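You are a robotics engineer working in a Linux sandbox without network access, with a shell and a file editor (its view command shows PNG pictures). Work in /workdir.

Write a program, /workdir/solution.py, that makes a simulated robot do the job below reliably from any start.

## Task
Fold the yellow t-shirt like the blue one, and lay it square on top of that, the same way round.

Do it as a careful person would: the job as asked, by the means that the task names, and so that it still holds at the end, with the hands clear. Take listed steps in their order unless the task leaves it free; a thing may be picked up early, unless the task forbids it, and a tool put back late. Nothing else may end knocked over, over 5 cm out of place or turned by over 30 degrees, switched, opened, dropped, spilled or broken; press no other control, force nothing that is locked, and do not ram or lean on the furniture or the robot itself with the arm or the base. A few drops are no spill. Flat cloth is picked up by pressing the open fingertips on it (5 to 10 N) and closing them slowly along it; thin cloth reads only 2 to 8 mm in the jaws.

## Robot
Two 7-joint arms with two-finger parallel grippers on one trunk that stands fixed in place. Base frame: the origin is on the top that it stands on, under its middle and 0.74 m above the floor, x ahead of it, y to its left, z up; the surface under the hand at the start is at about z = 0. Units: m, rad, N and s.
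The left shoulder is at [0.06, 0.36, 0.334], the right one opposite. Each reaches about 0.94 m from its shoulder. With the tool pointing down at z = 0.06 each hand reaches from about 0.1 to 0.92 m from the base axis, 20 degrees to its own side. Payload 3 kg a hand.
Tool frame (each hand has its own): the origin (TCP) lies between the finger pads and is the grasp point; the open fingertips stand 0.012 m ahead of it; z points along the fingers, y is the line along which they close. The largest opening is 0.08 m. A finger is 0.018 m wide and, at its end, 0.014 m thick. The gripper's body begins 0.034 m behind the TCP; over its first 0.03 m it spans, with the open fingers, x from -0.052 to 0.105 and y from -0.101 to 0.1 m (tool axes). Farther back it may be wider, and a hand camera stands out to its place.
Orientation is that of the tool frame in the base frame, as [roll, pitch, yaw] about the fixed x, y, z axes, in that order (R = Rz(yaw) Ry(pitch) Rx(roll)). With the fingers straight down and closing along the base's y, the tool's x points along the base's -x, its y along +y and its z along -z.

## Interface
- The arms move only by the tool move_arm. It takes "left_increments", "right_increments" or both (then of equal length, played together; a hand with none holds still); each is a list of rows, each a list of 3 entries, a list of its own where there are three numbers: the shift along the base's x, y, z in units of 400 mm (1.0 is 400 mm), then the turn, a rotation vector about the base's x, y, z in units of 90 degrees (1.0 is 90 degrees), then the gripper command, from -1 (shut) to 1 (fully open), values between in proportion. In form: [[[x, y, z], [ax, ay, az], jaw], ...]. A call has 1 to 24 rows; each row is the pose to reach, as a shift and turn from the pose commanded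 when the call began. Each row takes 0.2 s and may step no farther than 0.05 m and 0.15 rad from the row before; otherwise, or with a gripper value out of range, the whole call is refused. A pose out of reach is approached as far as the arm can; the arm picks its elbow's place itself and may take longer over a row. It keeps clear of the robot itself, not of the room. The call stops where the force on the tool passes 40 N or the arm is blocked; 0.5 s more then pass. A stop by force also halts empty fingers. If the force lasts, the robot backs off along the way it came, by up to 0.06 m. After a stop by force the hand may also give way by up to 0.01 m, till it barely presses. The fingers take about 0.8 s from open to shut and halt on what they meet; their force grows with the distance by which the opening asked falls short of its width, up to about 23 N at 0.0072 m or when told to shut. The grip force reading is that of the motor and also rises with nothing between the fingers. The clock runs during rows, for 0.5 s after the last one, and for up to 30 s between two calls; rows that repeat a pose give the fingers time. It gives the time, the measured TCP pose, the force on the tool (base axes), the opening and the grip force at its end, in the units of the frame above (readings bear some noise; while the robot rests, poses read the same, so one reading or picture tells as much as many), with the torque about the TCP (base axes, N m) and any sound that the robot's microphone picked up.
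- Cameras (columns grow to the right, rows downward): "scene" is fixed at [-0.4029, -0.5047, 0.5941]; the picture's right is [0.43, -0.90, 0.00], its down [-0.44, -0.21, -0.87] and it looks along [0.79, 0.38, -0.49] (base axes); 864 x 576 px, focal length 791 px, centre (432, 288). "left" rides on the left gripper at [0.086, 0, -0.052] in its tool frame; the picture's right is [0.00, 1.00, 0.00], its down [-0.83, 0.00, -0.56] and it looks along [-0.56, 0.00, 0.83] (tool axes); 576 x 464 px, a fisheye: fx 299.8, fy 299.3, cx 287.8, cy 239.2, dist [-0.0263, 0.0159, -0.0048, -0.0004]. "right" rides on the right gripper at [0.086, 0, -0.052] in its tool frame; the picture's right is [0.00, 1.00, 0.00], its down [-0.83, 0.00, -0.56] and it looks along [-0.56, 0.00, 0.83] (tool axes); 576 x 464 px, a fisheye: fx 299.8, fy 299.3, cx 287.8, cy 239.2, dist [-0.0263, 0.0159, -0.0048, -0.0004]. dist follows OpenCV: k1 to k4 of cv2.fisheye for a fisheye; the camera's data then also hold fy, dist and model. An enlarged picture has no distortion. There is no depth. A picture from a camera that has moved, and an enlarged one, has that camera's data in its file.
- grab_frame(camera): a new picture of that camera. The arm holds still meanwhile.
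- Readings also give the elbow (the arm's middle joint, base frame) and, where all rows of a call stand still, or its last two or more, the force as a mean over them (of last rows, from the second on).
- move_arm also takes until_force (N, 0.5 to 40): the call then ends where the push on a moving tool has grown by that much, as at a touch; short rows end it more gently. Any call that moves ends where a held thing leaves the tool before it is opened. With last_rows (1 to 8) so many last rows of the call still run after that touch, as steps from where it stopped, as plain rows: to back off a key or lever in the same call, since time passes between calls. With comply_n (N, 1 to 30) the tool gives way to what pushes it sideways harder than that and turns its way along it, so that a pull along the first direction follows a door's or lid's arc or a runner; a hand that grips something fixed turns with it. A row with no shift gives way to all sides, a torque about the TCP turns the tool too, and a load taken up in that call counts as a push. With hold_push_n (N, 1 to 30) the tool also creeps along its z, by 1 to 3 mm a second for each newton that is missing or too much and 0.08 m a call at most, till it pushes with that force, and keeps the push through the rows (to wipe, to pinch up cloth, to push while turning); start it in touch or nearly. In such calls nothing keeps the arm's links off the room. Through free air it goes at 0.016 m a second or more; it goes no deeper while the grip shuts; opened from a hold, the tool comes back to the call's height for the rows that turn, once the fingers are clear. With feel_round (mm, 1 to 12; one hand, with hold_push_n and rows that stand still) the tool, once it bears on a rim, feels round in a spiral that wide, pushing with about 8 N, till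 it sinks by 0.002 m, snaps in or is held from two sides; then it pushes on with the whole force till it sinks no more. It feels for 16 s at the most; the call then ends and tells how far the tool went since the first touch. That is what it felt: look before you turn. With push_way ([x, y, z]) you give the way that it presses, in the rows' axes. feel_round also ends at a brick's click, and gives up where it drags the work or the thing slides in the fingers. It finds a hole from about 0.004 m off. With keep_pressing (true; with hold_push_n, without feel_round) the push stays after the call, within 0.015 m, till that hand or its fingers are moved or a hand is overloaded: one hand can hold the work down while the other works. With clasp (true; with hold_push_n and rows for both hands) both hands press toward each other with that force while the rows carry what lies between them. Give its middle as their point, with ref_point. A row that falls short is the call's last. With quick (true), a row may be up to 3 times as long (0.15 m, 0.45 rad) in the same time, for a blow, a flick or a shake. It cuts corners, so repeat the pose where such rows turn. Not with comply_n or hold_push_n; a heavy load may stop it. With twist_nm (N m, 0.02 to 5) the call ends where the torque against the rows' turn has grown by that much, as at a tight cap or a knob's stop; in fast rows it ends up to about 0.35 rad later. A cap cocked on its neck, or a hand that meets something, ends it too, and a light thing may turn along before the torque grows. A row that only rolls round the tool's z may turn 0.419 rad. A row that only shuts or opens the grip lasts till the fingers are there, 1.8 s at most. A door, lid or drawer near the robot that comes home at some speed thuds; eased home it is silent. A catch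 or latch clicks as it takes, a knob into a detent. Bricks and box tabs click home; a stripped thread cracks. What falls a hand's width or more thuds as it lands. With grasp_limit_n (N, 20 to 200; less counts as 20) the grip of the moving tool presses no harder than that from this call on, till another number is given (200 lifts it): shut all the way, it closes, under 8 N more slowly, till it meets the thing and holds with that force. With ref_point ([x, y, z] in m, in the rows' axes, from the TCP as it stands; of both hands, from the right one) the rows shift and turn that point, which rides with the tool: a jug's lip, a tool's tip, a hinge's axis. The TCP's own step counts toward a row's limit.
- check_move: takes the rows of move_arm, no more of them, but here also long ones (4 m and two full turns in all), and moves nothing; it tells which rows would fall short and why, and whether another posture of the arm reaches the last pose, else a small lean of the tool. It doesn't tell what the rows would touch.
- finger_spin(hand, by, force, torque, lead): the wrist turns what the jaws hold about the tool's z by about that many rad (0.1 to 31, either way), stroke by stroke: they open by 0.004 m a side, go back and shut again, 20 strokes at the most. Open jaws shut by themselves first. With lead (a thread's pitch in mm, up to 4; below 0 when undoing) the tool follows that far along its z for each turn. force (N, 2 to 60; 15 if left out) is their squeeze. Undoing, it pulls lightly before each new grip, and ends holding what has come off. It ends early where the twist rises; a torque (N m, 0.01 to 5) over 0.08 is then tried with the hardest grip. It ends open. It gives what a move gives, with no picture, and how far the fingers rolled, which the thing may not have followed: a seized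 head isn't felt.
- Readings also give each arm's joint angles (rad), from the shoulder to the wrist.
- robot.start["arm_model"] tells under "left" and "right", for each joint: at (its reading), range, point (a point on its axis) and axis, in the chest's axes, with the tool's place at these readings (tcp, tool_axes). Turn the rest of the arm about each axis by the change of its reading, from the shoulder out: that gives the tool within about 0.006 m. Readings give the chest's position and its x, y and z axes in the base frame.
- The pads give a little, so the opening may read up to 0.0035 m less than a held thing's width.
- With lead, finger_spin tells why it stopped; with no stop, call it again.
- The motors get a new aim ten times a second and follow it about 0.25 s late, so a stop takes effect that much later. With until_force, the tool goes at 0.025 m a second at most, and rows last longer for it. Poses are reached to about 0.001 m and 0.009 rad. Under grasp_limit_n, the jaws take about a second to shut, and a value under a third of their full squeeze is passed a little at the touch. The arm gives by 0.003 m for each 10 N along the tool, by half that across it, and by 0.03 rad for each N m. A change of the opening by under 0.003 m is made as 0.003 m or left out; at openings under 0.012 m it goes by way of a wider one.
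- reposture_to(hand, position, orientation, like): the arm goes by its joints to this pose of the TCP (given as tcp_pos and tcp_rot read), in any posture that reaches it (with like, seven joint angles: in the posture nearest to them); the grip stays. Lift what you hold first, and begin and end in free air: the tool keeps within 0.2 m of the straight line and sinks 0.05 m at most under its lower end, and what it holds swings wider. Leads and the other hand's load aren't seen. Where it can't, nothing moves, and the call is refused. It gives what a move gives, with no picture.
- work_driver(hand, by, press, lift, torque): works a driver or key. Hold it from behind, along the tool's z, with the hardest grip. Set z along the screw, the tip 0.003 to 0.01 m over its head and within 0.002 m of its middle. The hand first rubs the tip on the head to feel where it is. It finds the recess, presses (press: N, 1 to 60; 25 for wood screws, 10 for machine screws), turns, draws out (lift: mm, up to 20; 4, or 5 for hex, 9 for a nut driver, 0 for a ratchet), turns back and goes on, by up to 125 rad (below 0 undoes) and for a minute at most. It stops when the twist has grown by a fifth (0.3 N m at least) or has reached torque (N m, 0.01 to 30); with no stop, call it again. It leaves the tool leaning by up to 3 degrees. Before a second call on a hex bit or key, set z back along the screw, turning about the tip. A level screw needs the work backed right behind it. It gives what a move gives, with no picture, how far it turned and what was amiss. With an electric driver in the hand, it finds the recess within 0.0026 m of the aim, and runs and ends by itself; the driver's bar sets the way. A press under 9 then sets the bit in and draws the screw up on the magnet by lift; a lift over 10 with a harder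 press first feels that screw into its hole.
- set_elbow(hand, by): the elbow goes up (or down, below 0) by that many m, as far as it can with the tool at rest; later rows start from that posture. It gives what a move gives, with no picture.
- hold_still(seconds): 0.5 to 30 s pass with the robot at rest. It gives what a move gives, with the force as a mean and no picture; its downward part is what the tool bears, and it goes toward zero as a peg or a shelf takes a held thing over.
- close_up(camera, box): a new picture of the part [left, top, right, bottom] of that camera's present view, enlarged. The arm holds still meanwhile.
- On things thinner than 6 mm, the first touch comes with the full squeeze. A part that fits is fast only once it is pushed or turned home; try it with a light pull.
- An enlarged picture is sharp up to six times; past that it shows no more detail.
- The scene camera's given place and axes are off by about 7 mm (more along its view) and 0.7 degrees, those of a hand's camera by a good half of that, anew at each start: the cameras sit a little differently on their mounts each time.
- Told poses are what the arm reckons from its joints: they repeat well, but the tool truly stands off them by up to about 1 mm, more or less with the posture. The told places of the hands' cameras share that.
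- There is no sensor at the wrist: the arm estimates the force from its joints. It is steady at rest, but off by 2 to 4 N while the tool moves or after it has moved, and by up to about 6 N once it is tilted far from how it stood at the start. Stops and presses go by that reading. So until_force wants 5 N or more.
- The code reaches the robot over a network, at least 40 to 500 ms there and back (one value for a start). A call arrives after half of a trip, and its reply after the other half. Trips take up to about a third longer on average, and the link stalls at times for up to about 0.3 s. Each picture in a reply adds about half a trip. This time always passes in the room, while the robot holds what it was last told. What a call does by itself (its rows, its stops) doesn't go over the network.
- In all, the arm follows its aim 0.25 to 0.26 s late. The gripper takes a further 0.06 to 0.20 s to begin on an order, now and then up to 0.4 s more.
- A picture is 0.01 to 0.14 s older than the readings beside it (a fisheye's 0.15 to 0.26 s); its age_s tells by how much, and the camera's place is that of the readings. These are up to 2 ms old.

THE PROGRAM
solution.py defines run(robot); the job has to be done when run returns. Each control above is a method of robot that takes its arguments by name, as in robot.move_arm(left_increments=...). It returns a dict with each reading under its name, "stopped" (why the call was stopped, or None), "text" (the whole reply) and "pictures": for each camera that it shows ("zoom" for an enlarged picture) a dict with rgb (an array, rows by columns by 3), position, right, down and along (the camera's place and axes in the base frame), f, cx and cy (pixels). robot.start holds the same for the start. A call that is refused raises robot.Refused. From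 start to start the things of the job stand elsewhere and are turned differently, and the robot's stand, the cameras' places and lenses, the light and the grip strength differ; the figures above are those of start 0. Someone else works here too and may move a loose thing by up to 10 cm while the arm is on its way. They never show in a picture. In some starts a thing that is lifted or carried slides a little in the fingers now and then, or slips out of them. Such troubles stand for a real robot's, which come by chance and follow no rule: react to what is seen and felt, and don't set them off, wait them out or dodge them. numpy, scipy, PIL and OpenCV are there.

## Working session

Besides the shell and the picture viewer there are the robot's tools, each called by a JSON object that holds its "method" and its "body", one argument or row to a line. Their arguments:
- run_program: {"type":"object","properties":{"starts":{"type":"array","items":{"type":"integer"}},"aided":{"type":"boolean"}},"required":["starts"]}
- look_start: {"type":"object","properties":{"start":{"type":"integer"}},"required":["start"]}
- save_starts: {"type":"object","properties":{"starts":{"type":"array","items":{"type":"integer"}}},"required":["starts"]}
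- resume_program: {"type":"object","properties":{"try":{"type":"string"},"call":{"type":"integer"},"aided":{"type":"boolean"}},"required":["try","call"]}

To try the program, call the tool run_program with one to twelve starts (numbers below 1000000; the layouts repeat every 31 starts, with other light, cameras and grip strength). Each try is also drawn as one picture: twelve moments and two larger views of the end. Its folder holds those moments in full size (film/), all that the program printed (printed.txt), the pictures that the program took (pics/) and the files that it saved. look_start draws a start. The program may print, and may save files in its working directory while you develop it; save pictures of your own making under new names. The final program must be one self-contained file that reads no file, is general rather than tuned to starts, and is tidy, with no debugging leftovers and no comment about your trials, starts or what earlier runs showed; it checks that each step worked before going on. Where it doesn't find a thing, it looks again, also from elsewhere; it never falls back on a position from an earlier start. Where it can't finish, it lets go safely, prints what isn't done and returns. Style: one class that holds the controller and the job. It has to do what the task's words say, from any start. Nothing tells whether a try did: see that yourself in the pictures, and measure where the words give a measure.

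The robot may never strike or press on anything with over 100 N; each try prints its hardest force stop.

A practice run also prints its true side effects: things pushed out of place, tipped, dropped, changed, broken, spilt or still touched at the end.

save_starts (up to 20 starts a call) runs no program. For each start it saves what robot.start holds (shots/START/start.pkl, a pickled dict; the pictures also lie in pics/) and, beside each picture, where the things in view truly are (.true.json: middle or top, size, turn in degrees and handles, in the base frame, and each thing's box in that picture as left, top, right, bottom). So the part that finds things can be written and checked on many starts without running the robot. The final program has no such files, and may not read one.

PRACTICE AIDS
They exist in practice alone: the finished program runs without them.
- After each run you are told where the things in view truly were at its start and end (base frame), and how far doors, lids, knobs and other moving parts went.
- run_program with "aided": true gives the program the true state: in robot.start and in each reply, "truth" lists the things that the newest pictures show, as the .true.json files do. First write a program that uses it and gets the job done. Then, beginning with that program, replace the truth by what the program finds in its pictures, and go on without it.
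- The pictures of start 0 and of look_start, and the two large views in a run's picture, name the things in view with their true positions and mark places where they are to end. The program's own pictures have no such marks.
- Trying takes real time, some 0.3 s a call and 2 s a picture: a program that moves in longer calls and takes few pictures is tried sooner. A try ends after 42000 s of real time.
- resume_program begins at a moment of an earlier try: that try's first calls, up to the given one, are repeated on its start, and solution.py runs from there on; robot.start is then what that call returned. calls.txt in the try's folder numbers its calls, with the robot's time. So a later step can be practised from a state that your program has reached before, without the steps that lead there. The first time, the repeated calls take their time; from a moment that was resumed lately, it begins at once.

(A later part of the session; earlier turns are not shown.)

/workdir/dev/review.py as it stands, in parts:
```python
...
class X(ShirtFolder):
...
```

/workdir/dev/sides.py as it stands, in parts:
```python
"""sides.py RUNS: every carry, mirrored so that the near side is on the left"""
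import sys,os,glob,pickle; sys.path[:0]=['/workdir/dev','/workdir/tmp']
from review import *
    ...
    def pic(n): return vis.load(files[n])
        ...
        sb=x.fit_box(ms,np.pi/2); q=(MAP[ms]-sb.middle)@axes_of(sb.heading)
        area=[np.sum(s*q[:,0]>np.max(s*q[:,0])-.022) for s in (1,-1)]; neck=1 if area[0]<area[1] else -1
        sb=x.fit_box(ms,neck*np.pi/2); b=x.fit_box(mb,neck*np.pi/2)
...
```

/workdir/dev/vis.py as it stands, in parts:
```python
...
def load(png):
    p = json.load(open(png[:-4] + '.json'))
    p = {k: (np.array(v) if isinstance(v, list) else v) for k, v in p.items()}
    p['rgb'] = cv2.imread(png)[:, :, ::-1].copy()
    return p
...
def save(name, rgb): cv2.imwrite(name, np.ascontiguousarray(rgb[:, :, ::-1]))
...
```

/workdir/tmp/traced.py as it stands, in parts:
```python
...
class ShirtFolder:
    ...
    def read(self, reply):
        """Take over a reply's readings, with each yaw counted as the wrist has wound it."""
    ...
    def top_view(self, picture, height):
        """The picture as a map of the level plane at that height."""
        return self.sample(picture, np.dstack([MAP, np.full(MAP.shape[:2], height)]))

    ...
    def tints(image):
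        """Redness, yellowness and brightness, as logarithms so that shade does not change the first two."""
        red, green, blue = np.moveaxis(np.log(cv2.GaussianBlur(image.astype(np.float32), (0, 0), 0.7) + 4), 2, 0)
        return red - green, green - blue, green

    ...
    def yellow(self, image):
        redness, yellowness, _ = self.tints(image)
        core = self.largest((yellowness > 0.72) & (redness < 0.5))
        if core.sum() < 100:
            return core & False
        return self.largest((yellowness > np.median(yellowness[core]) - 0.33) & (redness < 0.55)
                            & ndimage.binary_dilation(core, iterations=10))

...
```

View /workdir/tmp/a.png

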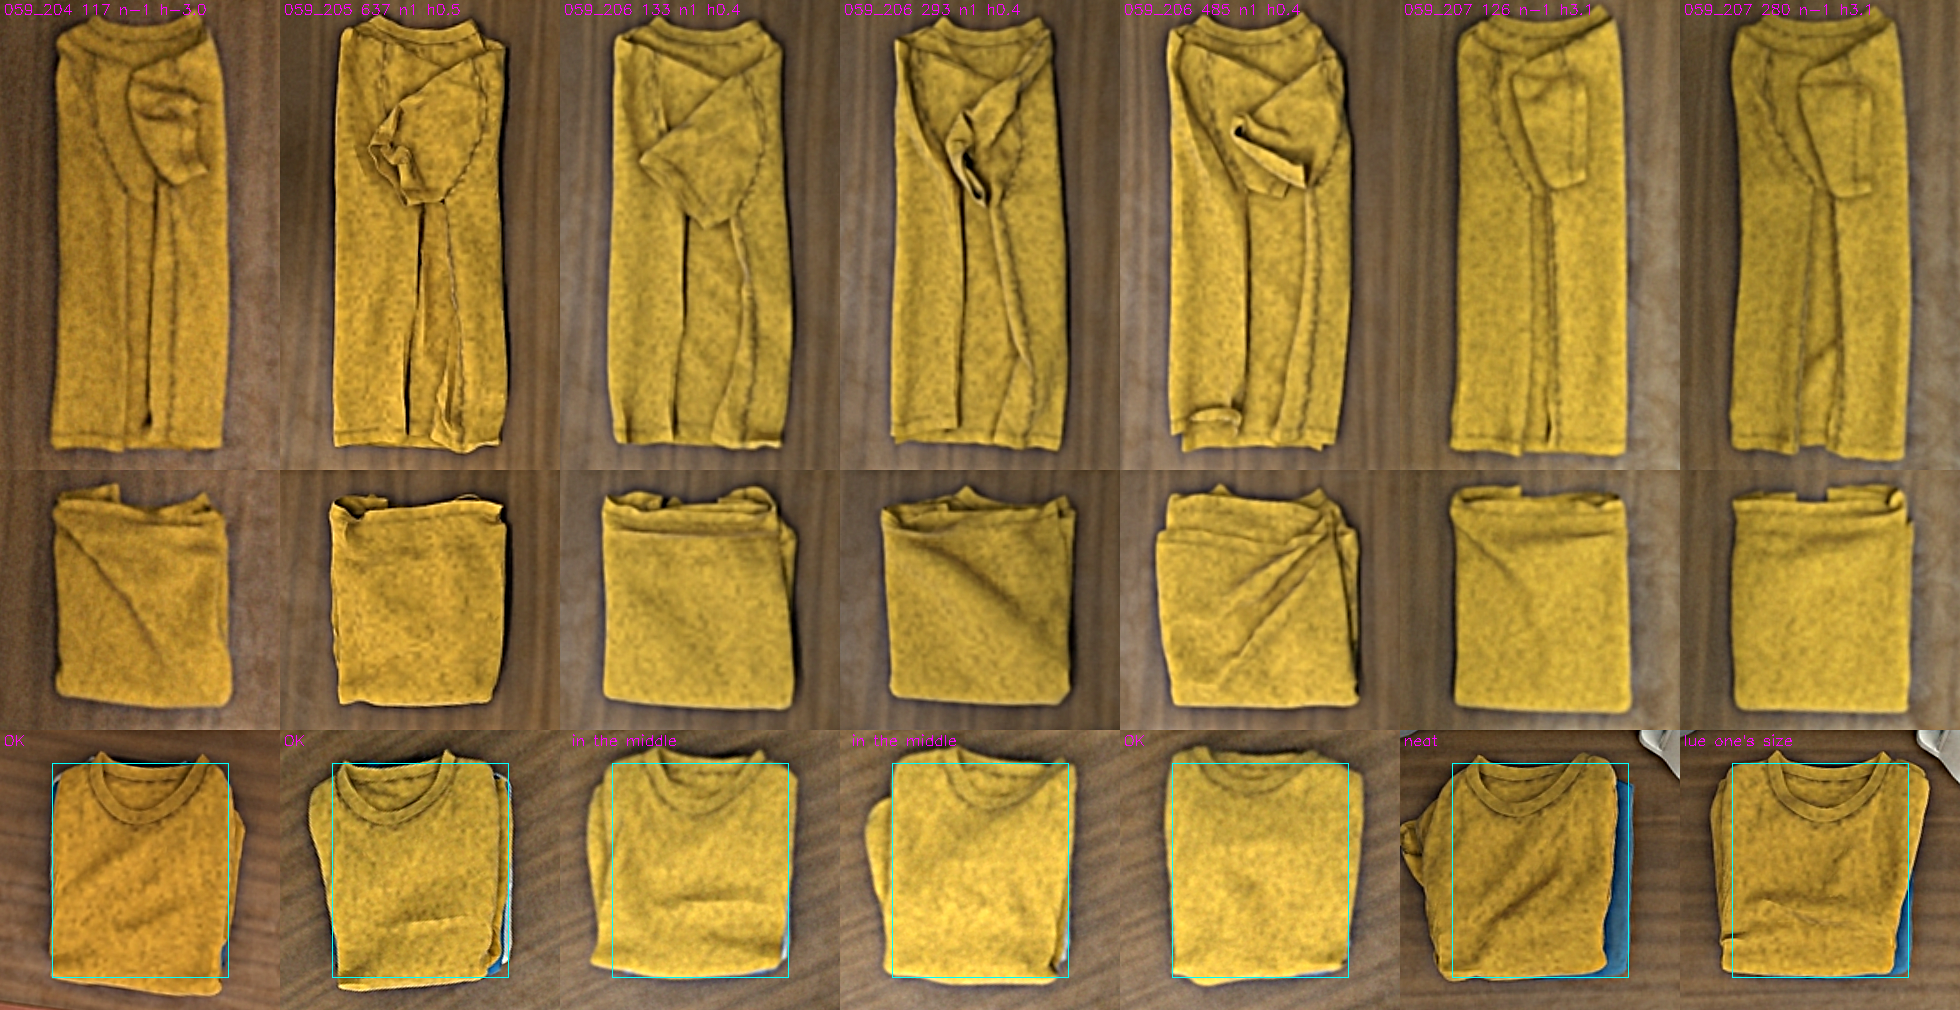

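View /workdir/tmp/b.png

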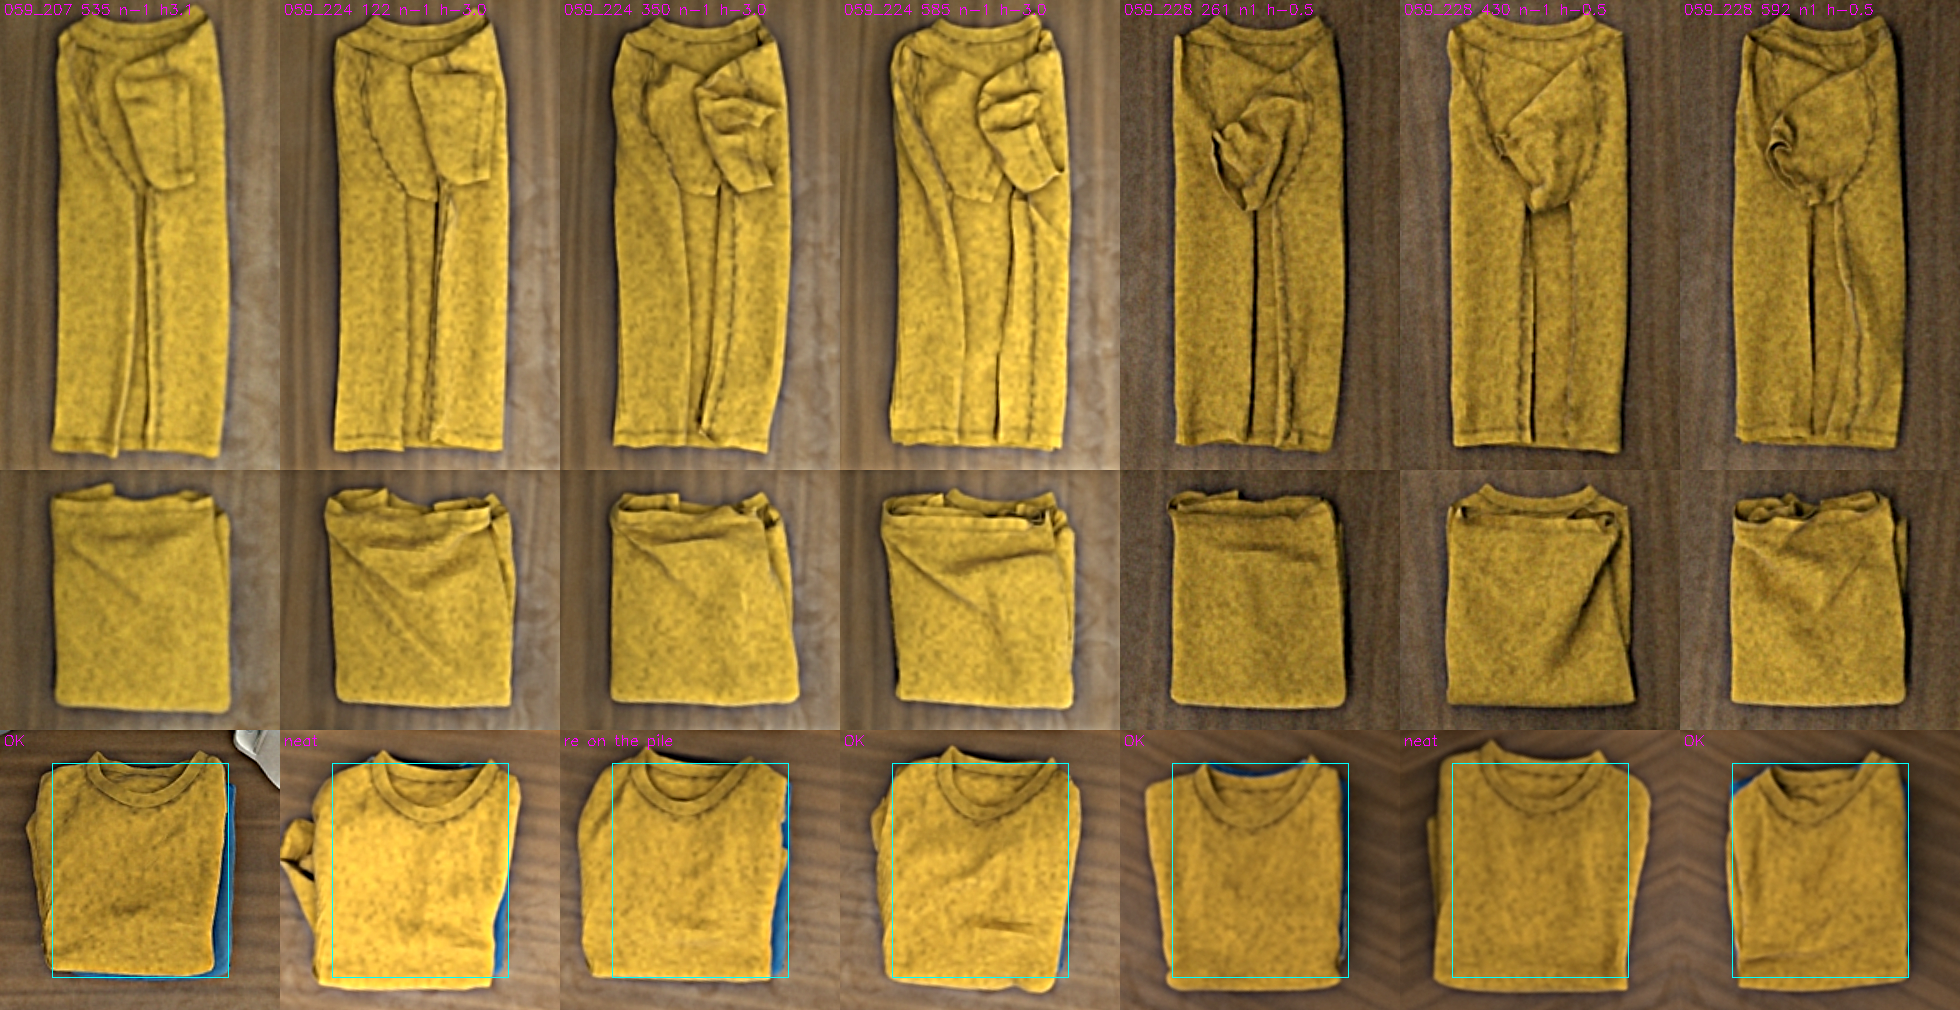

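```bash
cd /workdir; cat > dev/sides_show.py <<'E'
import pickle,cv2,numpy as np,sys
D=pickle.load(open(sys.argv[1],'rb'))
def col(o,strip=False):
    im=np.vstack([o['strip']]*strip+[o['pack'],o['end']])[...,::-1].copy(); y=470*strip
    g=im.astype(np.float32); im=np.clip(g+1.2*(g-cv2.GaussianBlur(g,(0,0),5)),0,255).astype(np.uint8)
    cv2.putText(im,f"{o['r']} {o['n']} n{o['neck']} h{o['pile'][1]:.1f}",(3,14),0,.5,(255,0,255),1); cv2.putText(im,o['res'][-14:],(3,y+275),0,.5,(255,0,255),1)
    cv2.rectangle(im,(140-88,y+400-107),(140+88,y+400+107),(255,255,0),1); return im
d=[o for o in D if o['r'].startswith(sys.argv[2])]; st=len(sys.argv)>3
c=[col(o,st) for o in d]; c+=[c[0]*0]*(-len(c)%6); rows=[np.hstack(c[i:i+6]) for i in range(0,len(c),6)]
k=1 if st else 2
for n,i in zip('abcdefg',range(0,len(rows),k)): cv2.imwrite(f'/workdir/tmp/{n}.png',np.vstack(rows[i:i+k])); print(n)
E
python dev/sides_show.py tmp/sides.pkl 058; grep -n "landing = \|end = self.pile.middle" runs/05[0-9]_*/solution.py | awk -F: '{print substr($1,6,3), $3}' | sort -u
```

```text
a
b
050         landing = rest.mean(0) + max(0.011, 0.433 - strip.length) * out - [0.006, 0]
051         landing = rest.mean(0) + max(0.011, 0.433 - strip.length) * out - [0.006, 0]
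052         landing = rest.mean(0) + max(0.011, 0.433 - strip.length) * out - [0.006, 0]
053         landing = rest.mean(0) + max(0.011, 0.433 - strip.length) * out - [0.006, 0]
054         landing = rest.mean(0) + max(0.011, 0.433 - strip.length) * out - [0.006, 0]
055         landing = rest.mean(0) + max(0.011, 0.433 - strip.length) * out - [0.006, 0]
056         landing = rest.mean(0) + max(0.011, 0.433 - strip.length) * out - [0.006, 0]
057         end = self.pile.middle + ((bite - hang) / 2 - 0.01) * ahead
057         landing = rest.mean(0) + max(0.011, 0.433 - strip.length) * out - [0.006, 0]
058         end = self.pile.middle + ((bite - hang) / 2 - 0.01) * ahead
058         landing = rest.mean(0) + max(0.011, 0.433 - strip.length) * out - [0.006, 0]
059         end = self.pile.middle + axes_of(self.pile.heading) @ self.aim + (0.02 - (hang + bite) / 2) * ahead
059         landing = rest.mean(0) + max(0.011, 0.433 - strip.length) * out - [0.006, 0]
```

View /workdir/tmp/a.png

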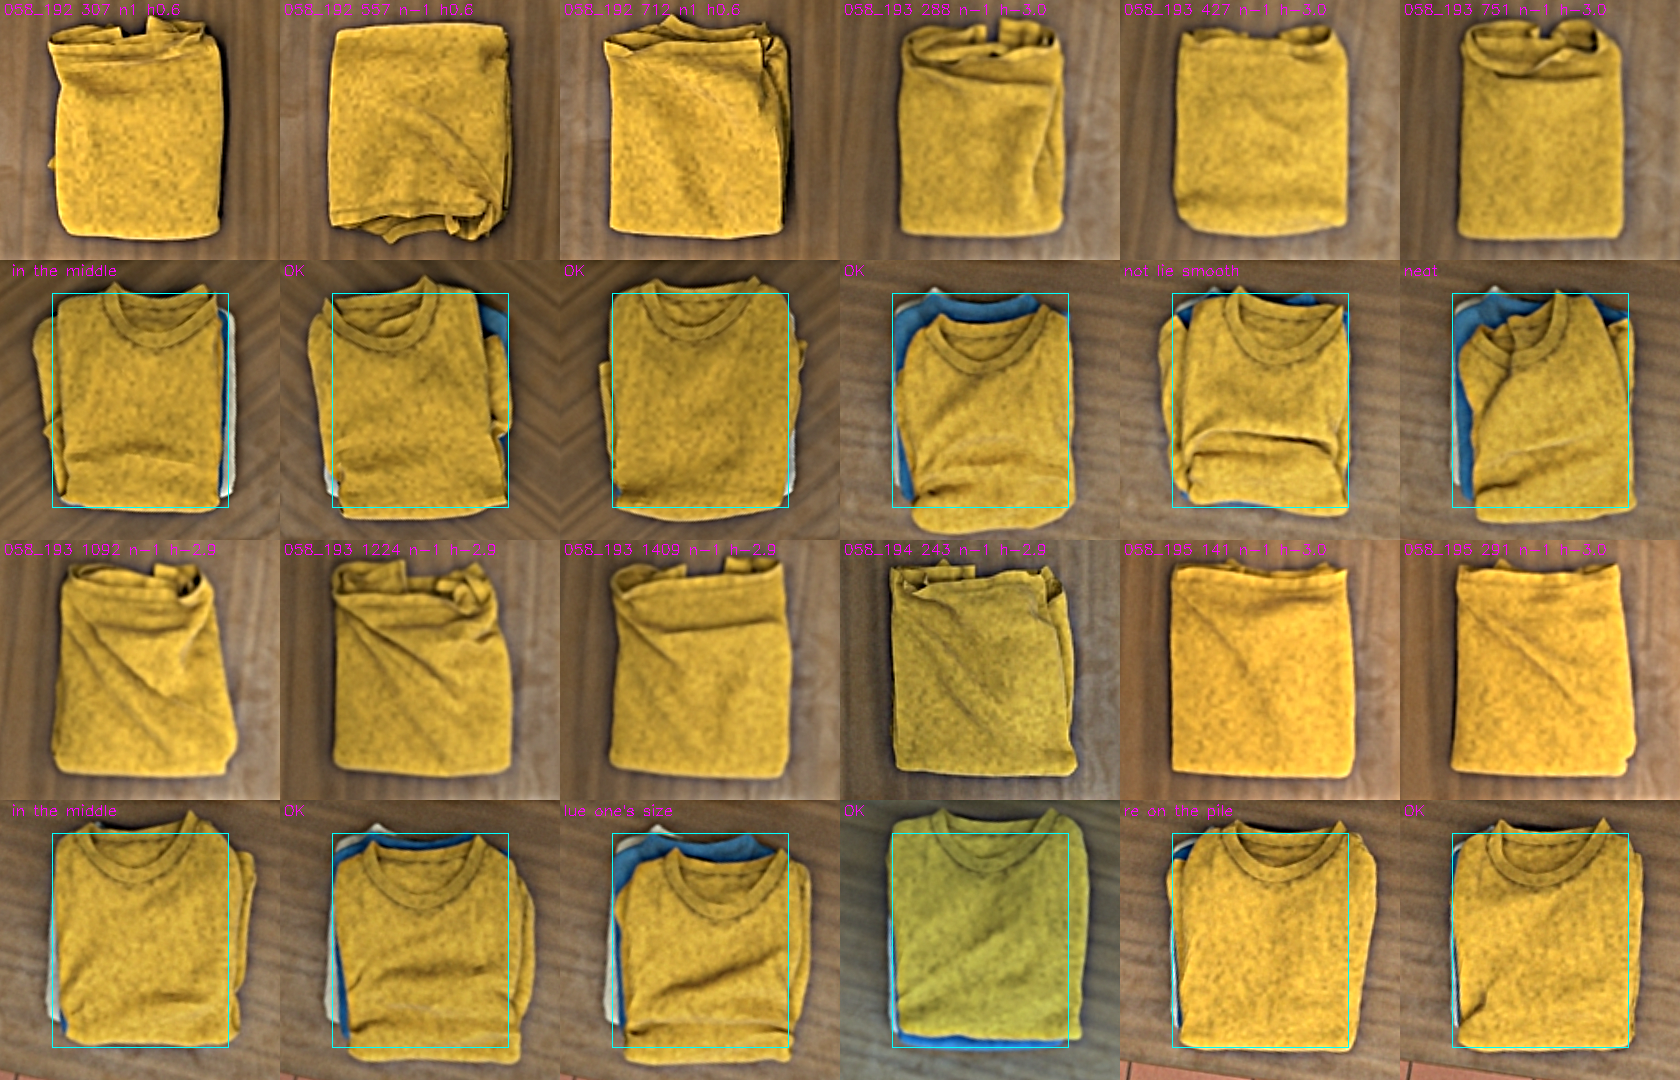

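View /workdir/tmp/b.png

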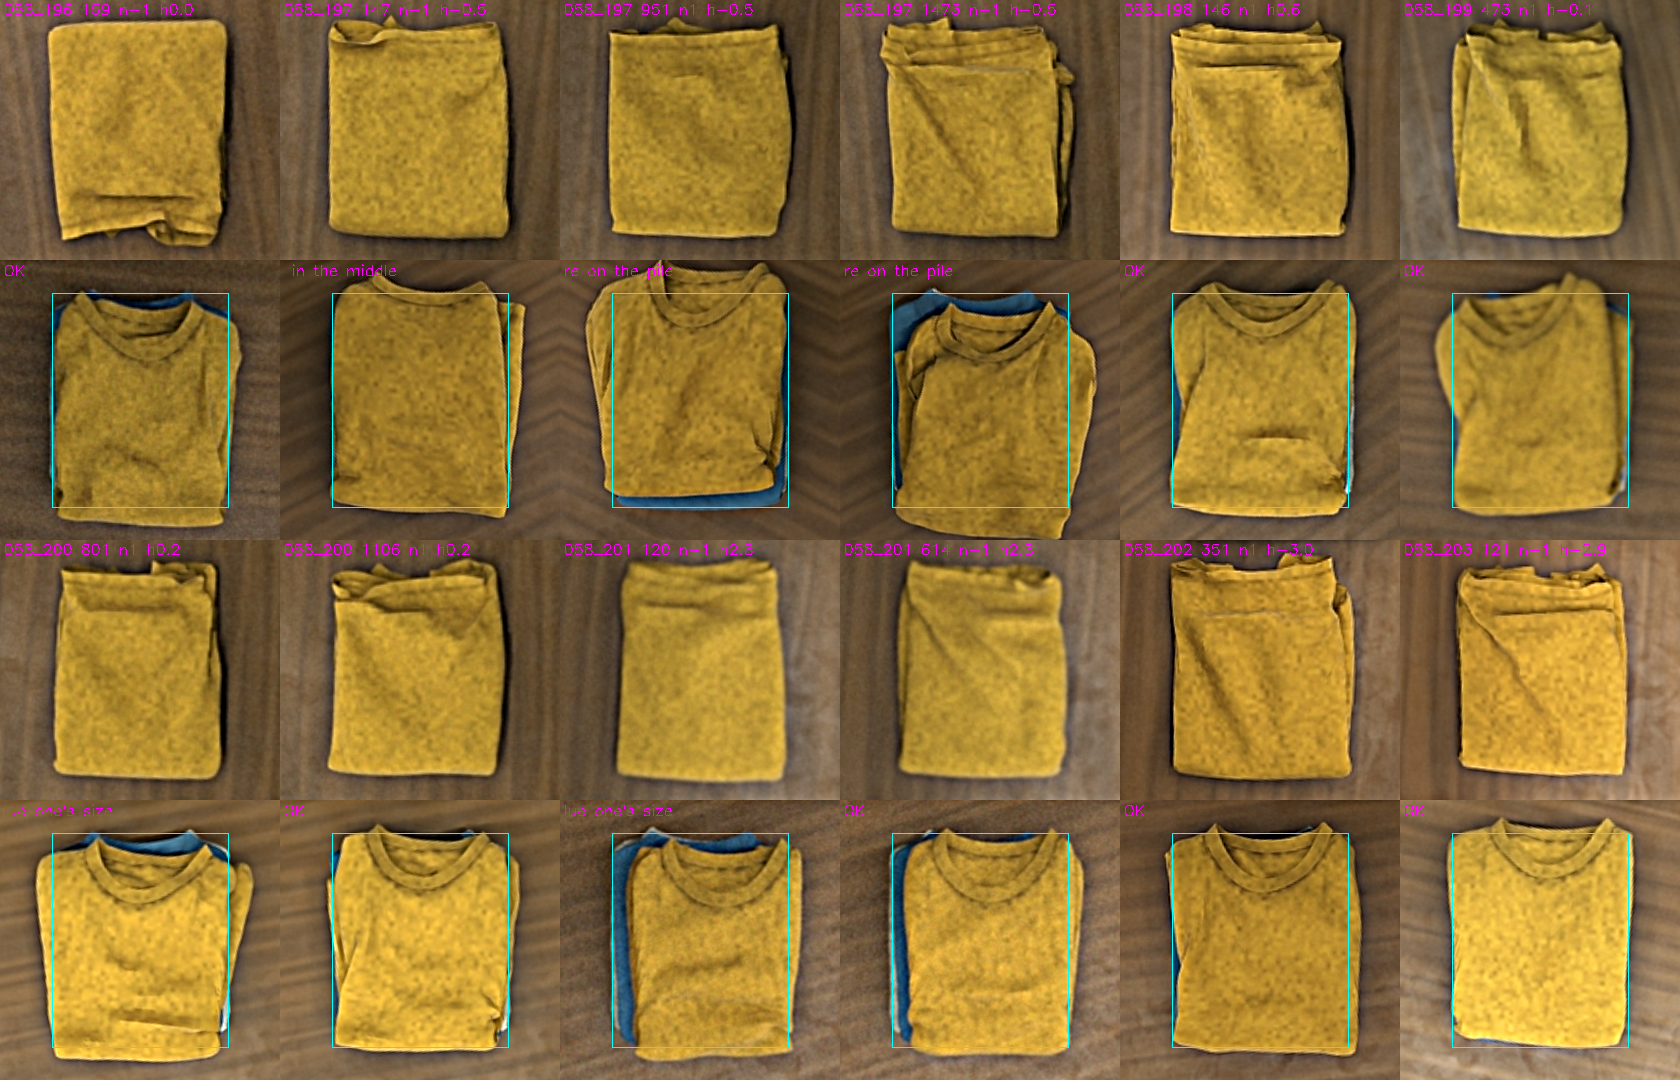

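```bash
cd /workdir; ls -l --time-style=full-iso tmp/final_059.py runs/059_*/film.png runs/058_*/film.png tmp/final_058.py 2>/dev/null| awk '{print $6,$7,$9}'; for d in runs/059_*; do tail -1 $d/calls.txt | cut -c1-80; ls -l --time-style=full-iso -t $d/pics | sed -n '2p;$p' | awk '{print $7,$9}'; done; diff <(cat runs/058_start198/solution.py) solution.py
```

```text
1970-01-01 00:00:00.000000000 runs/058_start192/film.png
1970-01-01 00:00:00.000000000 runs/058_start193/film.png
1970-01-01 00:00:00.000000000 runs/058_start194/film.png
1970-01-01 00:00:00.000000000 runs/058_start195/film.png
1970-01-01 00:00:00.000000000 runs/058_start196/film.png
1970-01-01 00:00:00.000000000 runs/058_start197/film.png
1970-01-01 00:00:00.000000000 runs/058_start198/film.png
1970-01-01 00:00:00.000000000 runs/058_start199/film.png
1970-01-01 00:00:00.000000000 runs/058_start200/film.png
1970-01-01 00:00:00.000000000 runs/058_start201/film.png
1970-01-01 00:00:00.000000000 runs/058_start202/film.png
1970-01-01 00:00:00.000000000 runs/058_start203/film.png
1970-01-01 00:00:00.000000000 runs/059_start204/film.png
1970-01-01 00:00:00.000000000 runs/059_start205/film.png
1970-01-01 00:00:00.000000000 runs/059_start206/film.png
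1970-01-01 00:00:00.000000000 runs/059_start207/film.png
1970-01-01 00:00:00.000000000 runs/059_start224/film.png
1970-01-01 00:00:00.000000000 runs/059_start228/film.png
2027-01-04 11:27:37.849268808 tmp/final_058.py
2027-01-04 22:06:59.959821568 tmp/final_059.py
117 354.7 s close_up
00:00:00.000000000 000_left.json
00:00:00.000000000 149_zoom.png
651 1820.2 s close_up
00:00:00.000000000 000_left.json
00:00:00.000000000 714_zoom.png
499 1531.2 s close_up
00:00:00.000000000 000_left.json
00:00:00.000000000 557_zoom.png
535 1479.2 s close_up
00:00:00.000000000 000_left.json
00:00:00.000000000 591_zoom.png
585 1674.7 s close_up
00:00:00.000000000 000_left.json
00:00:00.000000000 644_zoom.png
606 1798.8 s close_up
00:00:00.000000000 000_left.json
00:00:00.000000000 669_zoom.png
53,54c53,54
< # The jaws read more than this when a pinch has caught any cloth, the shirt's front and back, and a folded side too.
< ONE_LAYER, BOTH_LAYERS, WITH_FLAP = 0.0008, 0.0026, 0.0055
---
> # The jaws read more than this when a pinch has caught any cloth, front and back, both hems, and a folded side too.
> ONE_LAYER, BOTH_LAYERS, BOTH_HEMS, WITH_FLAP = 0.0008, 0.0026, 0.0032, 0.0055
58c58
< PATIENCE = 3700
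---
> PATIENCE = 2600
126a127
>         self.aim = np.array([0.002, 0.004])
1054,1056c1055,1058
<         Each turn changes the face, so what the neckline shows is added up over all looks."""
<         far_lengths = [LENGTH]
<         for _ in range(7):
---
>         Each turn changes the face, so what the neckline shows is added up over all looks. After a pinch at the crease
>         has failed, the shirt is first hung out by its side seam, where both layers join."""
>         creased = False
>         for turn in range(7):
1062,1063c1064,1065
<             far_lengths.append(far_length)
<             if lie.error > 0.016 or near_top + far_pit < 0.17 or max(far_lengths[-2:]) < 0.398:
---
>             clean = lie.error < 0.006 and min(near_length, far_length) > 0.405
>             if lie.error > 0.016 or near_top + far_pit < 0.17 or creased and not clean:
1065,1066c1067,1068
<             clean = lie.error < 0.006 and min(near_length, far_length) > 0.408
<             if clean and self.face_up < 0 and 0.07 < near_top < 0.094 and 0.205 < near_hem + far_hem < 0.25:
---
>             folded = 0.07 < near_top < 0.094 and near_hem < 0.12 and 0.205 < near_hem + far_hem < 0.25
>             if clean and folded and self.face_up < -0.15:
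1068c1070,1072
<             shoulder, out = self.seam_grip(lie, mask, CREASE_GRIP), unit(lie.corners[1] - lie.corners[0])
---
>             creased, out = turn > 0 or not self.failures, unit(lie.corners[1] - lie.corners[0])
>             seam, inset, least = ((CREASE_GRIP, 0.07, BOTH_HEMS - 0.0002 * self.failures) if creased
>                                   else (SHOULDER_GRIP, 0.012, ONE_LAYER))
1070,1072c1074,1078
<             hem = self.within(mask, corner - 0.07 * out - (0.017 + 0.022 * self.failures) * lie.frame[0], 0.011)
<             self.turn_over(shoulder, Grip(hem, out, 0.04, anchored=False, least=BOTH_LAYERS))
<             self.face_up, self.failures = -self.face_up, 0
---
>             hem = self.within(mask, corner - inset * out - 0.017 * lie.frame[0], 0.011)
>             self.turn_over(self.seam_grip(lie, mask, seam), Grip(hem, out, 0.04, anchored=False, least=least))
>             self.face_up = -self.face_up
>             if creased:
>                 self.failures = 0
1078c1084,1086
<         """With the shirt flat on its face, fold the far hem corner and sleeve in to the blue shirt's width."""
---
>         """With the shirt flat on its face, fold the far hem corner and sleeve in to the blue shirt's width.
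> 
>         A sleeve that lies stretched out has no slack to give, so it is drawn less far."""
1079a1088,1089
>         near_top, *_, swing, sleeve = lie.shape
>         far_top = np.clip(WIDTH - near_top + 0.03 * swing + 0.016 * (sleeve - 0.4), 0.08, 0.093)
1082c1092
<         top = lie.collar + [0.03, WIDTH / 2] @ lie.frame
---
>         top = lie.collar + [0.03, far_top] @ lie.frame
1182c1192
<     def inspect(self, level, slack=0.0):
---
>     def inspect(self, level, slack):
1220c1230
<         end = self.pile.middle + ((bite - hang) / 2 - 0.01) * ahead
---
>         end = self.pile.middle + axes_of(self.pile.heading) @ self.aim + (0.02 - (hang + bite) / 2) * ahead
1237c1247
<         _, mask, box = self.inspect(0.0)
---
>         _, mask, box = self.inspect(0.0, 0.009)
1254,1255c1264,1268
<     def check(self, slack=0.0):
<         """See that the shirt lies smooth and square on the blue one, with its collar showing in the middle."""
---
>     def check(self, pushed=False):
>         """See that the shirt lies smooth and square on the blue one, with its collar showing in the middle.
> 
>         The margins kept against errors of sight shrink as time runs on. A miss corrects the aim of the next attempt."""
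>         slack = 0.003 * min(self.state["time"] / 2500, 1) ** 2 + 0.004 * pushed
1265,1266c1278,1280
<         miss = np.max(np.abs((outer.middle - self.pile.middle) @ axes_of(outer.heading))
<                       + np.abs(np.subtract(outer[2:], self.pile[2:])) / 2)
---
>         shift = (outer.middle - self.pile.middle) @ axes_of(outer.heading)
>         miss = np.max(np.abs(shift) + np.abs(np.subtract(outer[2:], self.pile[2:])) / 2)
>         self.aim -= 0.3 * np.clip(shift, -0.02, 0.02)
1268c1282
<         if not slack and (front < 0.31 or abs(offset[1]) > 0.016):
---
>         if not pushed and (front < 0.31 or abs(offset[1]) > 0.016 + slack):
1323c1337
<             self.check(slack=0.004)
---
>             self.check(pushed=True)
```

```bash
cd /workdir; python - <<'E'
import re
s=open('dev/sides.py').read()
s=s.replace("area=[np.sum(s*q[:,0]>np.max(s*q[:,0])-.022) for s in (1,-1)]; neck=1 if area[0]<area[1] else -1",
"br=x.tints(x.top_view(pic(ps),.006))[2]; ed=np.abs(np.gradient(cv2.GaussianBlur(br,(0,0),1),axis=1))[ms]; area=[ed[(abs(s*q[:,0]-.12)<.05)&(abs(q[:,1])<.055)].mean() for s in (1,-1)]; neck=1 if area[0]>area[1] else -1")
open('dev/sides.py','w').write(s)
E
time python dev/sides.py tmp/sides.pkl $(ls -d runs/05[0-9]_* | sed 's/runs\///; s/start//') | wc -l
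cat > dev/sides_stat.py <<'E'
import sys,pickle; sys.path[:0]=['/workdir/dev','/workdir/tmp']
from review import *
x=X(); D=pickle.load(open(sys.argv[1],'rb')); rows=[]
def edges(im,bands):
    m=x.yellow(im); ys=np.where(m.any(1))[0]; bot=ys.max(); out=[]
    for a,b in bands:
        sub=m[max(bot-b,0):bot-a]; l=[np.where(r)[0].min() for r in sub if r.any()]; r_=[np.where(r)[0].max() for r in sub if r.any()]
        out+= [140-np.median(l),np.median(r_)-140]
    return out
for o in D:
    c=o['o']['check']; e=edges(o['end'],[(20,50),(140,180)]); s=edges(o['strip'],[(15,50),(190,230),(350,385)]); p=edges(o['pack'],[(20,50),(140,175)])
    near=-o['neck']*-o['o']['square']['shift'][1]*1000
    rows.append([int(o['r'][:3]),int(o['r'][4:]),o['neck'],np.cos(o['pile'][1])>0,near,(e[0]-e[1])/2,(e[2]-e[3])/2,e[0]+e[1],e[2]+e[3],s[0]+s[1],s[2]+s[3],s[4]+s[5],((s[0]-s[1])+(s[4]-s[5]))/2-(s[2]-s[3]),p[0]+p[1],p[2]+p[3],((p[2]-p[3])-(p[0]-p[1]))/2,-o['o']['square']['shift'][0]*1000,c['turn']*-o['neck']*100,c['miss']*1000,o['o']['packet']['over']*1000,c['size'][1]*1000,o['res']=='OK'])
R=np.array(rows,float); np.save('tmp/sides.npy',R)
names='run start neck away near fold top wfold wtop s_hem s_mid s_top bend p_fold p_top skew ahead turn miss over width ok'.split()
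print(' '.join(f'{n:>6}' for n in names))
for r in R[R[:,0]>=56]: print(' '.join(f'{v:6.0f}' for v in r))
print()
for k in np.unique(R[:,0]):
    q=R[R[:,0]==k]; print(' '.join(f'{v:6.1f}' for v in q.mean(0)),len(q))
E
python dev/sides_stat.py tmp/sides.pkl
```

```text
38
   run  start   neck   away   near   fold    top  wfold   wtop  s_hem  s_mid  s_top   bend p_fold  p_top   skew  ahead   turn   miss   over  width     ok
    58    192      1      1     13      5     12    160    183    161    158    145      3    163    164     -4      3      2     17      9    184      0
    58    192      1      1     -9      2    -14    164    192    168    174    162      2    175    181      0      3    -15     23     15    193      1
    58    192      1      1     -2      1     -4    168    194    168    169    163      2    174    178     -1      2      0     14     13    200      1
    58    193     -1      0     -4    -14     -7    156    168    156    154    154     10    159    160     -2    -20      6     25     12    177      1
    58    193     -1      0      6      1      6    168    186    153    158    149     12    168    169     -0     -1     -3     12     13    190      0
    58    193     -1      0     -7    -14     -7    157    170    153    159    150     16    161    156     -0     -6      4     14     22    171      0
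    58    193     -1      0    -14    -10    -14    173    196    155    155    153     10    182    153      6     11      0     25     13    197      0
    58    193     -1      0    -14    -14    -12    167    192    170    165    159      4    174    160      6     -9      6     24     10    193      1
    58    193     -1      0    -13     -9    -14    166    189    169    159    155      7    175    168     -2    -17      1     21     10    191      0
    58    194     -1      0     -7    -10     -7    180    200    158    173    171     14    177    175      2     16     -0     17      8    200      1
    58    195     -1      0    -11    -10    -11    172    206    171    169    166     12    181    177      2      5     -3     26     15    207      0
    58    195     -1      0     -6     -7     -7    170    186    160    158    166      8    179    165      3      5     -0     12      8    189      1
    58    196      1      1      6      0      6    168    179    162    166    160      2    177    168     -2     -9      6     15     12    182      1
    58    197     -1      1     -6     -0     -6    177    185    169    168    154      4    178    177      2      6     -6     16     11    188      0
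    58    197      1      1     13      9     14    172    194    164    170    169      7    176    177     -2     22      2     29     10    197      0
    58    197     -1      1    -15     -3    -16    170    193    172    169    170      6    171    180      0    -23     -8     28     12    196      0
    58    198      1      1     -3      4     -5    171    180    163    175    163      5    176    169      2      2     -5      8      9    184      1
    58    199      1      1      5      4      5    163    192    157    162    163     -5    165    169      2      5      9     16     12    193      1
    58    200      1      1     -4      6     -4    165    210    146    160    153     16    167    158      2    -12     -4     22     14    213      0
    58    200      1      1     -2     -1     -2    162    188    163    158    147     -9    168    168     -2      2     -4      9     13    189      1
    58    201     -1      0    -14    -13    -14    154    170    155    157    152     12    167    153      0    -10      1     17      9    171      0
    58    201     -1      0    -13    -10    -13    157    174    158    154    150     12    162    159      4     -2     -0     14     10    175      1
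    58    202      1      0     -4     -8     -4    176    184    163    169    167      6    175    178     -2      1      2     10     10    189      1
    58    203     -1      0      0      2      0    171    183    158    160    166     15    164    164      1      7     -3     13      8    184      1
    59    204     -1      0     -7      5     -7    166    186    169    167    166     10    173    171      4     -4     -8     15     10    188      1
    59    205      1      1     10      2     10    158    201    167    166    169     -2    164    174     -1      0     14     22     12    201      1
    59    206      1      1      9     12     10    182    203    171    178    168      2    191    194      0      9     -4     24      8    205      0
    59    206      1      1     10      6     10    175    205    172    168    156      8    179    189      1      6     -8     25     16    206      0
    59    206      1      1     -3      1     -3    172    198    168    178    176     10    186    203      6      5      1     14      9    198      1
    59    207     -1      0     34     22     22    166    193    172    166    162      6    173    169      1      3      3     54     25    216      0
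    59    207     -1      0      1     13      3    172    208    171    167    170     14    174    176     -1      7     -1     19     14    213      0
    59    207     -1      0     14     14     10    167    186    166    169    163     10    172    172      1      6     -4     23     12    193      1
    59    224     -1      0     22     17     19    176    224    167    166    171     10    175    180      4     -1    -13     52     29    229      0
    59    224     -1      0     19     24     20    185    198    155    175    170     14    185    174      4      6     -6     31      8    204      0
    59    224     -1      0      5     10      4    171    203    172    169    171     14    172    187      4      1     -8     18     14    203      1
    59    228      1      1     16      8     16    172    190    158    171    167      8    175    167      1     -5      4     24     13    192      1
    59    228     -1      1      3     11      3    190    218    168    176    173      2    183    184      2      4     -5     24     10    218      0
    59    228      1      1      2     -4      3    168    170    163    171    159      0    174    174     -1     -2      6     11     12    178      1

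  58.0  196.2   -0.2    0.5   -4.4   -3.8   -4.9  167.0  187.2  161.3  163.3  158.6    7.2  171.4  167.8    0.7   -0.8   -0.4   17.9   11.6  189.7    0.5 24
  59.0  214.6   -0.1    0.5    9.6   10.1    8.7  172.8  198.9  167.1  170.5  167.2    7.6  176.9  179.6    1.8    2.5   -2.1   25.5   13.6  203.2    0.5 14
real	0m29.893s
user	0m28.338s
sys	0m2.187s
```

{"method": "save_starts", "body": {
  "starts": [192,193,194,195,196,197,198,199,200,201,202,203,204,205,206,207,224,228]
}}

```text
shots/192: start.pkl, pics/000_scene.true.json, pics/000_right.true.json, pics/000_left.true.json
shots/193: start.pkl, pics/000_scene.true.json, pics/000_right.true.json, pics/000_left.true.json
shots/194: start.pkl, pics/000_scene.true.json, pics/000_right.true.json, pics/000_left.true.json
shots/195: start.pkl, pics/000_scene.true.json, pics/000_right.true.json, pics/000_left.true.json
shots/196: start.pkl, pics/000_scene.true.json, pics/000_right.true.json, pics/000_left.true.json
shots/197: start.pkl, pics/000_scene.true.json, pics/000_right.true.json, pics/000_left.true.json
shots/198: start.pkl, pics/000_scene.true.json, pics/000_right.true.json, pics/000_left.true.json
shots/199: start.pkl, pics/000_scene.true.json, pics/000_right.true.json, pics/000_left.true.json
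shots/200: start.pkl, pics/000_scene.true.json, pics/000_right.true.json, pics/000_left.true.json
shots/201: start.pkl, pics/000_scene.true.json, pics/000_right.true.json, pics/000_left.true.json
shots/202: start.pkl, pics/000_scene.true.json, pics/000_right.true.json, pics/000_left.true.json
shots/203: start.pkl, pics/000_scene.true.json, pics/000_right.true.json, pics/000_left.true.json
shots/204: start.pkl, pics/000_scene.true.json, pics/000_right.true.json, pics/000_left.true.json
shots/205: start.pkl, pics/000_scene.true.json, pics/000_right.true.json, pics/000_left.true.json
shots/206: start.pkl, pics/000_scene.true.json, pics/000_right.true.json, pics/000_left.true.json
shots/207: start.pkl, pics/000_scene.true.json, pics/000_right.true.json, pics/000_left.true.json
shots/224: start.pkl, pics/000_scene.true.json, pics/000_right.true.json, pics/000_left.true.json
shots/228: start.pkl, pics/000_scene.true.json, pics/000_right.true.json, pics/000_left.true.json
```

```bash
cd /workdir; ls dev; cat dev/vis.py | head -30; ls runs/057_*/pics | head -5
```

```text
aims.py
base.py
build.sh
carry.py
corners.py
cpinch.py
crop.py
devbase.py
direct.py
dry.py
dryall.py
dryall.sh
dryearly.py
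e1.py
e10.py
e11.py
e12.py
e13.py
e14.py
e15.py
e16.py
e17.py
e18.py
e19.py
e2.py
e3.py
e4.py
e5.py
e6.py
e7.py
e8.py
e9.py
endpile.py
fails.py
final.py
first.py
fits.py
flaps.py
held.py
kin.py
lat.py
laymap.py
lg.sh
lies.py
lies2.py
lieview.py
m.py
middraw.py
mock.py
mont.py
necks.py
necktest.py
neckview.py
oncheck.py
onpile.py
pileerr.py
presses.py
res.py
review.py
seq.py
side.py
sides.py
sides_show.py
sides_stat.py
slant.py
slants.py
slantview.py
spikes.py
spikes2.py
spots.py
stage.py
synth.py
synth2.py
tips.py
turns.py
vis.py
z.py
import cv2, json, pickle, glob, os, sys
import numpy as np
def load(png):
    p = json.load(open(png[:-4] + '.json'))
    p = {k: (np.array(v) if isinstance(v, list) else v) for k, v in p.items()}
    p['rgb'] = cv2.imread(png)[:, :, ::-1].copy()
    return p
def project(p, P):
    d = np.asarray(P, float) - p['position']
    x, y, z = d @ p['right'], d @ p['down'], d @ p['along']
    if p.get('model') == 'fisheye':
        r = np.hypot(x, y) + 1e-12
        th = np.arctan2(r, z); k = p['dist']
        td = th * (1 + k[0] * th**2 + k[1] * th**4 + k[2] * th**6 + k[3] * th**8)
        u, v = p['f'] * td * x / r + p['cx'], p['fy'] * td * y / r + p['cy']
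        bad = th > 1.2
    else:
        u, v = p['f'] * x / z + p['cx'], p['f'] * y / z + p['cy']; bad = z <= 0
    return np.where(bad, -1e4, u), np.where(bad, -1e4, v)
def ortho(p, z=0.0, xr=(-0.2, 0.85), yr=(-0.9, 0.9), res=0.002, grid=True):
    xs = np.arange(xr[1], xr[0], -res); ys = np.arange(yr[1], yr[0], -res)
    X, Y = np.meshgrid(xs, ys, indexing='ij')
    u, v = project(p, np.stack([X, Y, np.full_like(X, z)], -1))
    im = cv2.remap(p['rgb'], (u - .5).astype(np.float32), (v - .5).astype(np.float32), cv2.INTER_LINEAR)
    if grid:
        for x in np.arange(np.ceil(xr[0] * 10) / 10, xr[1], 0.1):
            for y in np.arange(np.ceil(yr[0] * 10) / 10, yr[1], 0.1):
                cv2.circle(im, (int(round((yr[1] - y) / res)), int(round((xr[1] - x) / res))), 1, (255, 255, 255), -1)
            cv2.putText(im, f'{x:.1f}', (2, int((xr[1] - x) / res) + 4), 0, 0.4, (0, 255, 255), 1)
        for y in np.arange(np.ceil(yr[0] * 10) / 10, yr[1], 0.1):
runs/057_start124/pics:
000_left.json
000_left.png
000_right.json
000_right.png
```

```bash
cd /workdir; cat dev/pileerr.py; cat dev/lat.py | head -40; cat shots/207/pics/000_scene.true.json | head -c 1500; echo; cat runs/059_start207/pics/591_zoom.json; ls runs/059_start207/pics | sort -n | head -30 | tr '\n' ' '; head -12 runs/059_start207/calls.txt
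```

```text
import sys,glob,json; sys.path[:0]=['/workdir/dev','/workdir']
from carry import *
import vis
np.set_printoptions(precision=3)
for n in map(int,sys.argv[1:]):
    x=S(Mock(n)); T={}
    for f in glob.glob(f'/workdir/shots/{n}/pics/*.true.json'):
        for t in json.load(open(f))['things']:
            if 'blue' in t['name']: T=t
    if not T: continue
    out=[]
    for h in HANDS:
        p=x.find_pile(vis.load(f'/workdir/surv/{n}/{h}.png'))
        if p and abs(p.middle[1]-0.34*SIDE[h])<0.35: out.append(f"{h} {(np.array(T['centre'][:2])-p.middle)@axes_of(p.heading)} {wrap(np.radians(T['yaw']+90)-p.heading):+.3f} {p.length:.3f} {p.width:.3f}")
    print(n,*out)
import glob,re,sys,numpy as np
vec=lambda l,k:np.array(re.search(k+r'=\[([^]]*)',l)[1].split(),float)
for d in sorted(glob.glob('runs/0[3-9]*_start*')):
    if d[5:8]<sys.argv[1]: continue
    try: L=open(d+'/log.txt').read().splitlines()
    except: continue
    for i,l in enumerate(L):
        if ' folding ' in l and 'pile=' in l:
            if 'drawn=' in l and np.abs(vec(l,'drawn')).max()>0.01: continue
            b=vec(next(m for m in L[:i][::-1] if ' packet ' in m),'box'); v=vec(l,'pile')
            nxt=next((j for j in range(i+1,len(L)) if ' folding ' in L[j]),len(L))
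            sq=next((m for m in L[i:nxt] if ' square ' in m and 'shift=' in m),None); pk=next((m for m in L[i:nxt] if ' packet ' in m),None)
            if not sq or not pk: continue
            s=-vec(sq,'shift'); a=vec(pk,'box'); neck=np.sign(np.sin(b[2]))
            e=vec(l,'end').reshape(2,3); lat=np.array([-np.sin(v[2]),np.cos(v[2])])
            lean=[-np.sin(t)*(np.array([np.cos(y),np.sin(y)])@lat)*neck for y,t,_ in e]
            print(d[5:],'neck',int(neck),'head %5.2f y %5.2f'%(v[2],v[1]),'ahead %6.3f  far %6.3f boxfar %6.3f turnfar %6.3f'%(s[0],s[1]*neck,(a[:2]-v[:2])@lat*neck,neck*((a[2]-v[2]+3.1416)%6.2832-3.1416)),'lean',np.round(lean,2),'w %.3f>%.3f l %.3f>%.3f'%(b[4],a[4],b[3],a[3]))
{"time_s": 0.0, "things": [{"name": "yellow t-shirt", "centre": [0.23, -0.145, 0.022], "corners": [[0.339, -0.117, 0.015], [0.217, -0.051, 0.017], [0.127, -0.187, 0.011], [0.297, -0.255, 0.006]], "top_z": 0.065, "own_corners": [[0.278, -0.117, 0.003], [0.227, -0.151, 0.002], [0.191, -0.087, 0.001], [0.285, -0.255, 0.002]], "lies_open": 0.22, "neck": [0.188, -0.184, 0.002], "box": [399, 368, 578, 496]}]}
{"position": [0.2978, 0.1556, 0.5996], "right": [-0.0036, 1.0, -0.0035], "down": [0.9706, 0.0043, 0.2408], "along": [0.2408, -0.0025, -0.9706], "f": 317.2, "cx": 287.4, "cy": 368.4, "age_s": 0.204}000_left.json 000_left.png 000_right.json 000_right.png 000_scene.json 000_scene.png 002_left.json 002_left.png 003_right.json 003_right.png 007_zoom.json 007_zoom.png 017_right.json 017_right.png 019_right.json 019_right.png 030_left.json 030_left.png 032_left.json 032_left.png 048_left.json 048_left.png 049_right.json 049_right.png 050_zoom.json 050_zoom.png 067_zoom.json 067_zoom.png 083_zoom.json 083_zoom.png 1 3.2 s move_arm
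2 3.2 s grab_frame
3 3.3 s grab_frame
4 5.7 s move_arm
5 8.1 s reposture_to
6 8.1 s close_up
7 14.1 s move_arm
8 17.4 s move_arm
9 18.4 s move_arm
10 19.3 s move_arm
11 23.3 s move_arm
12 28.1 s move_arm
```

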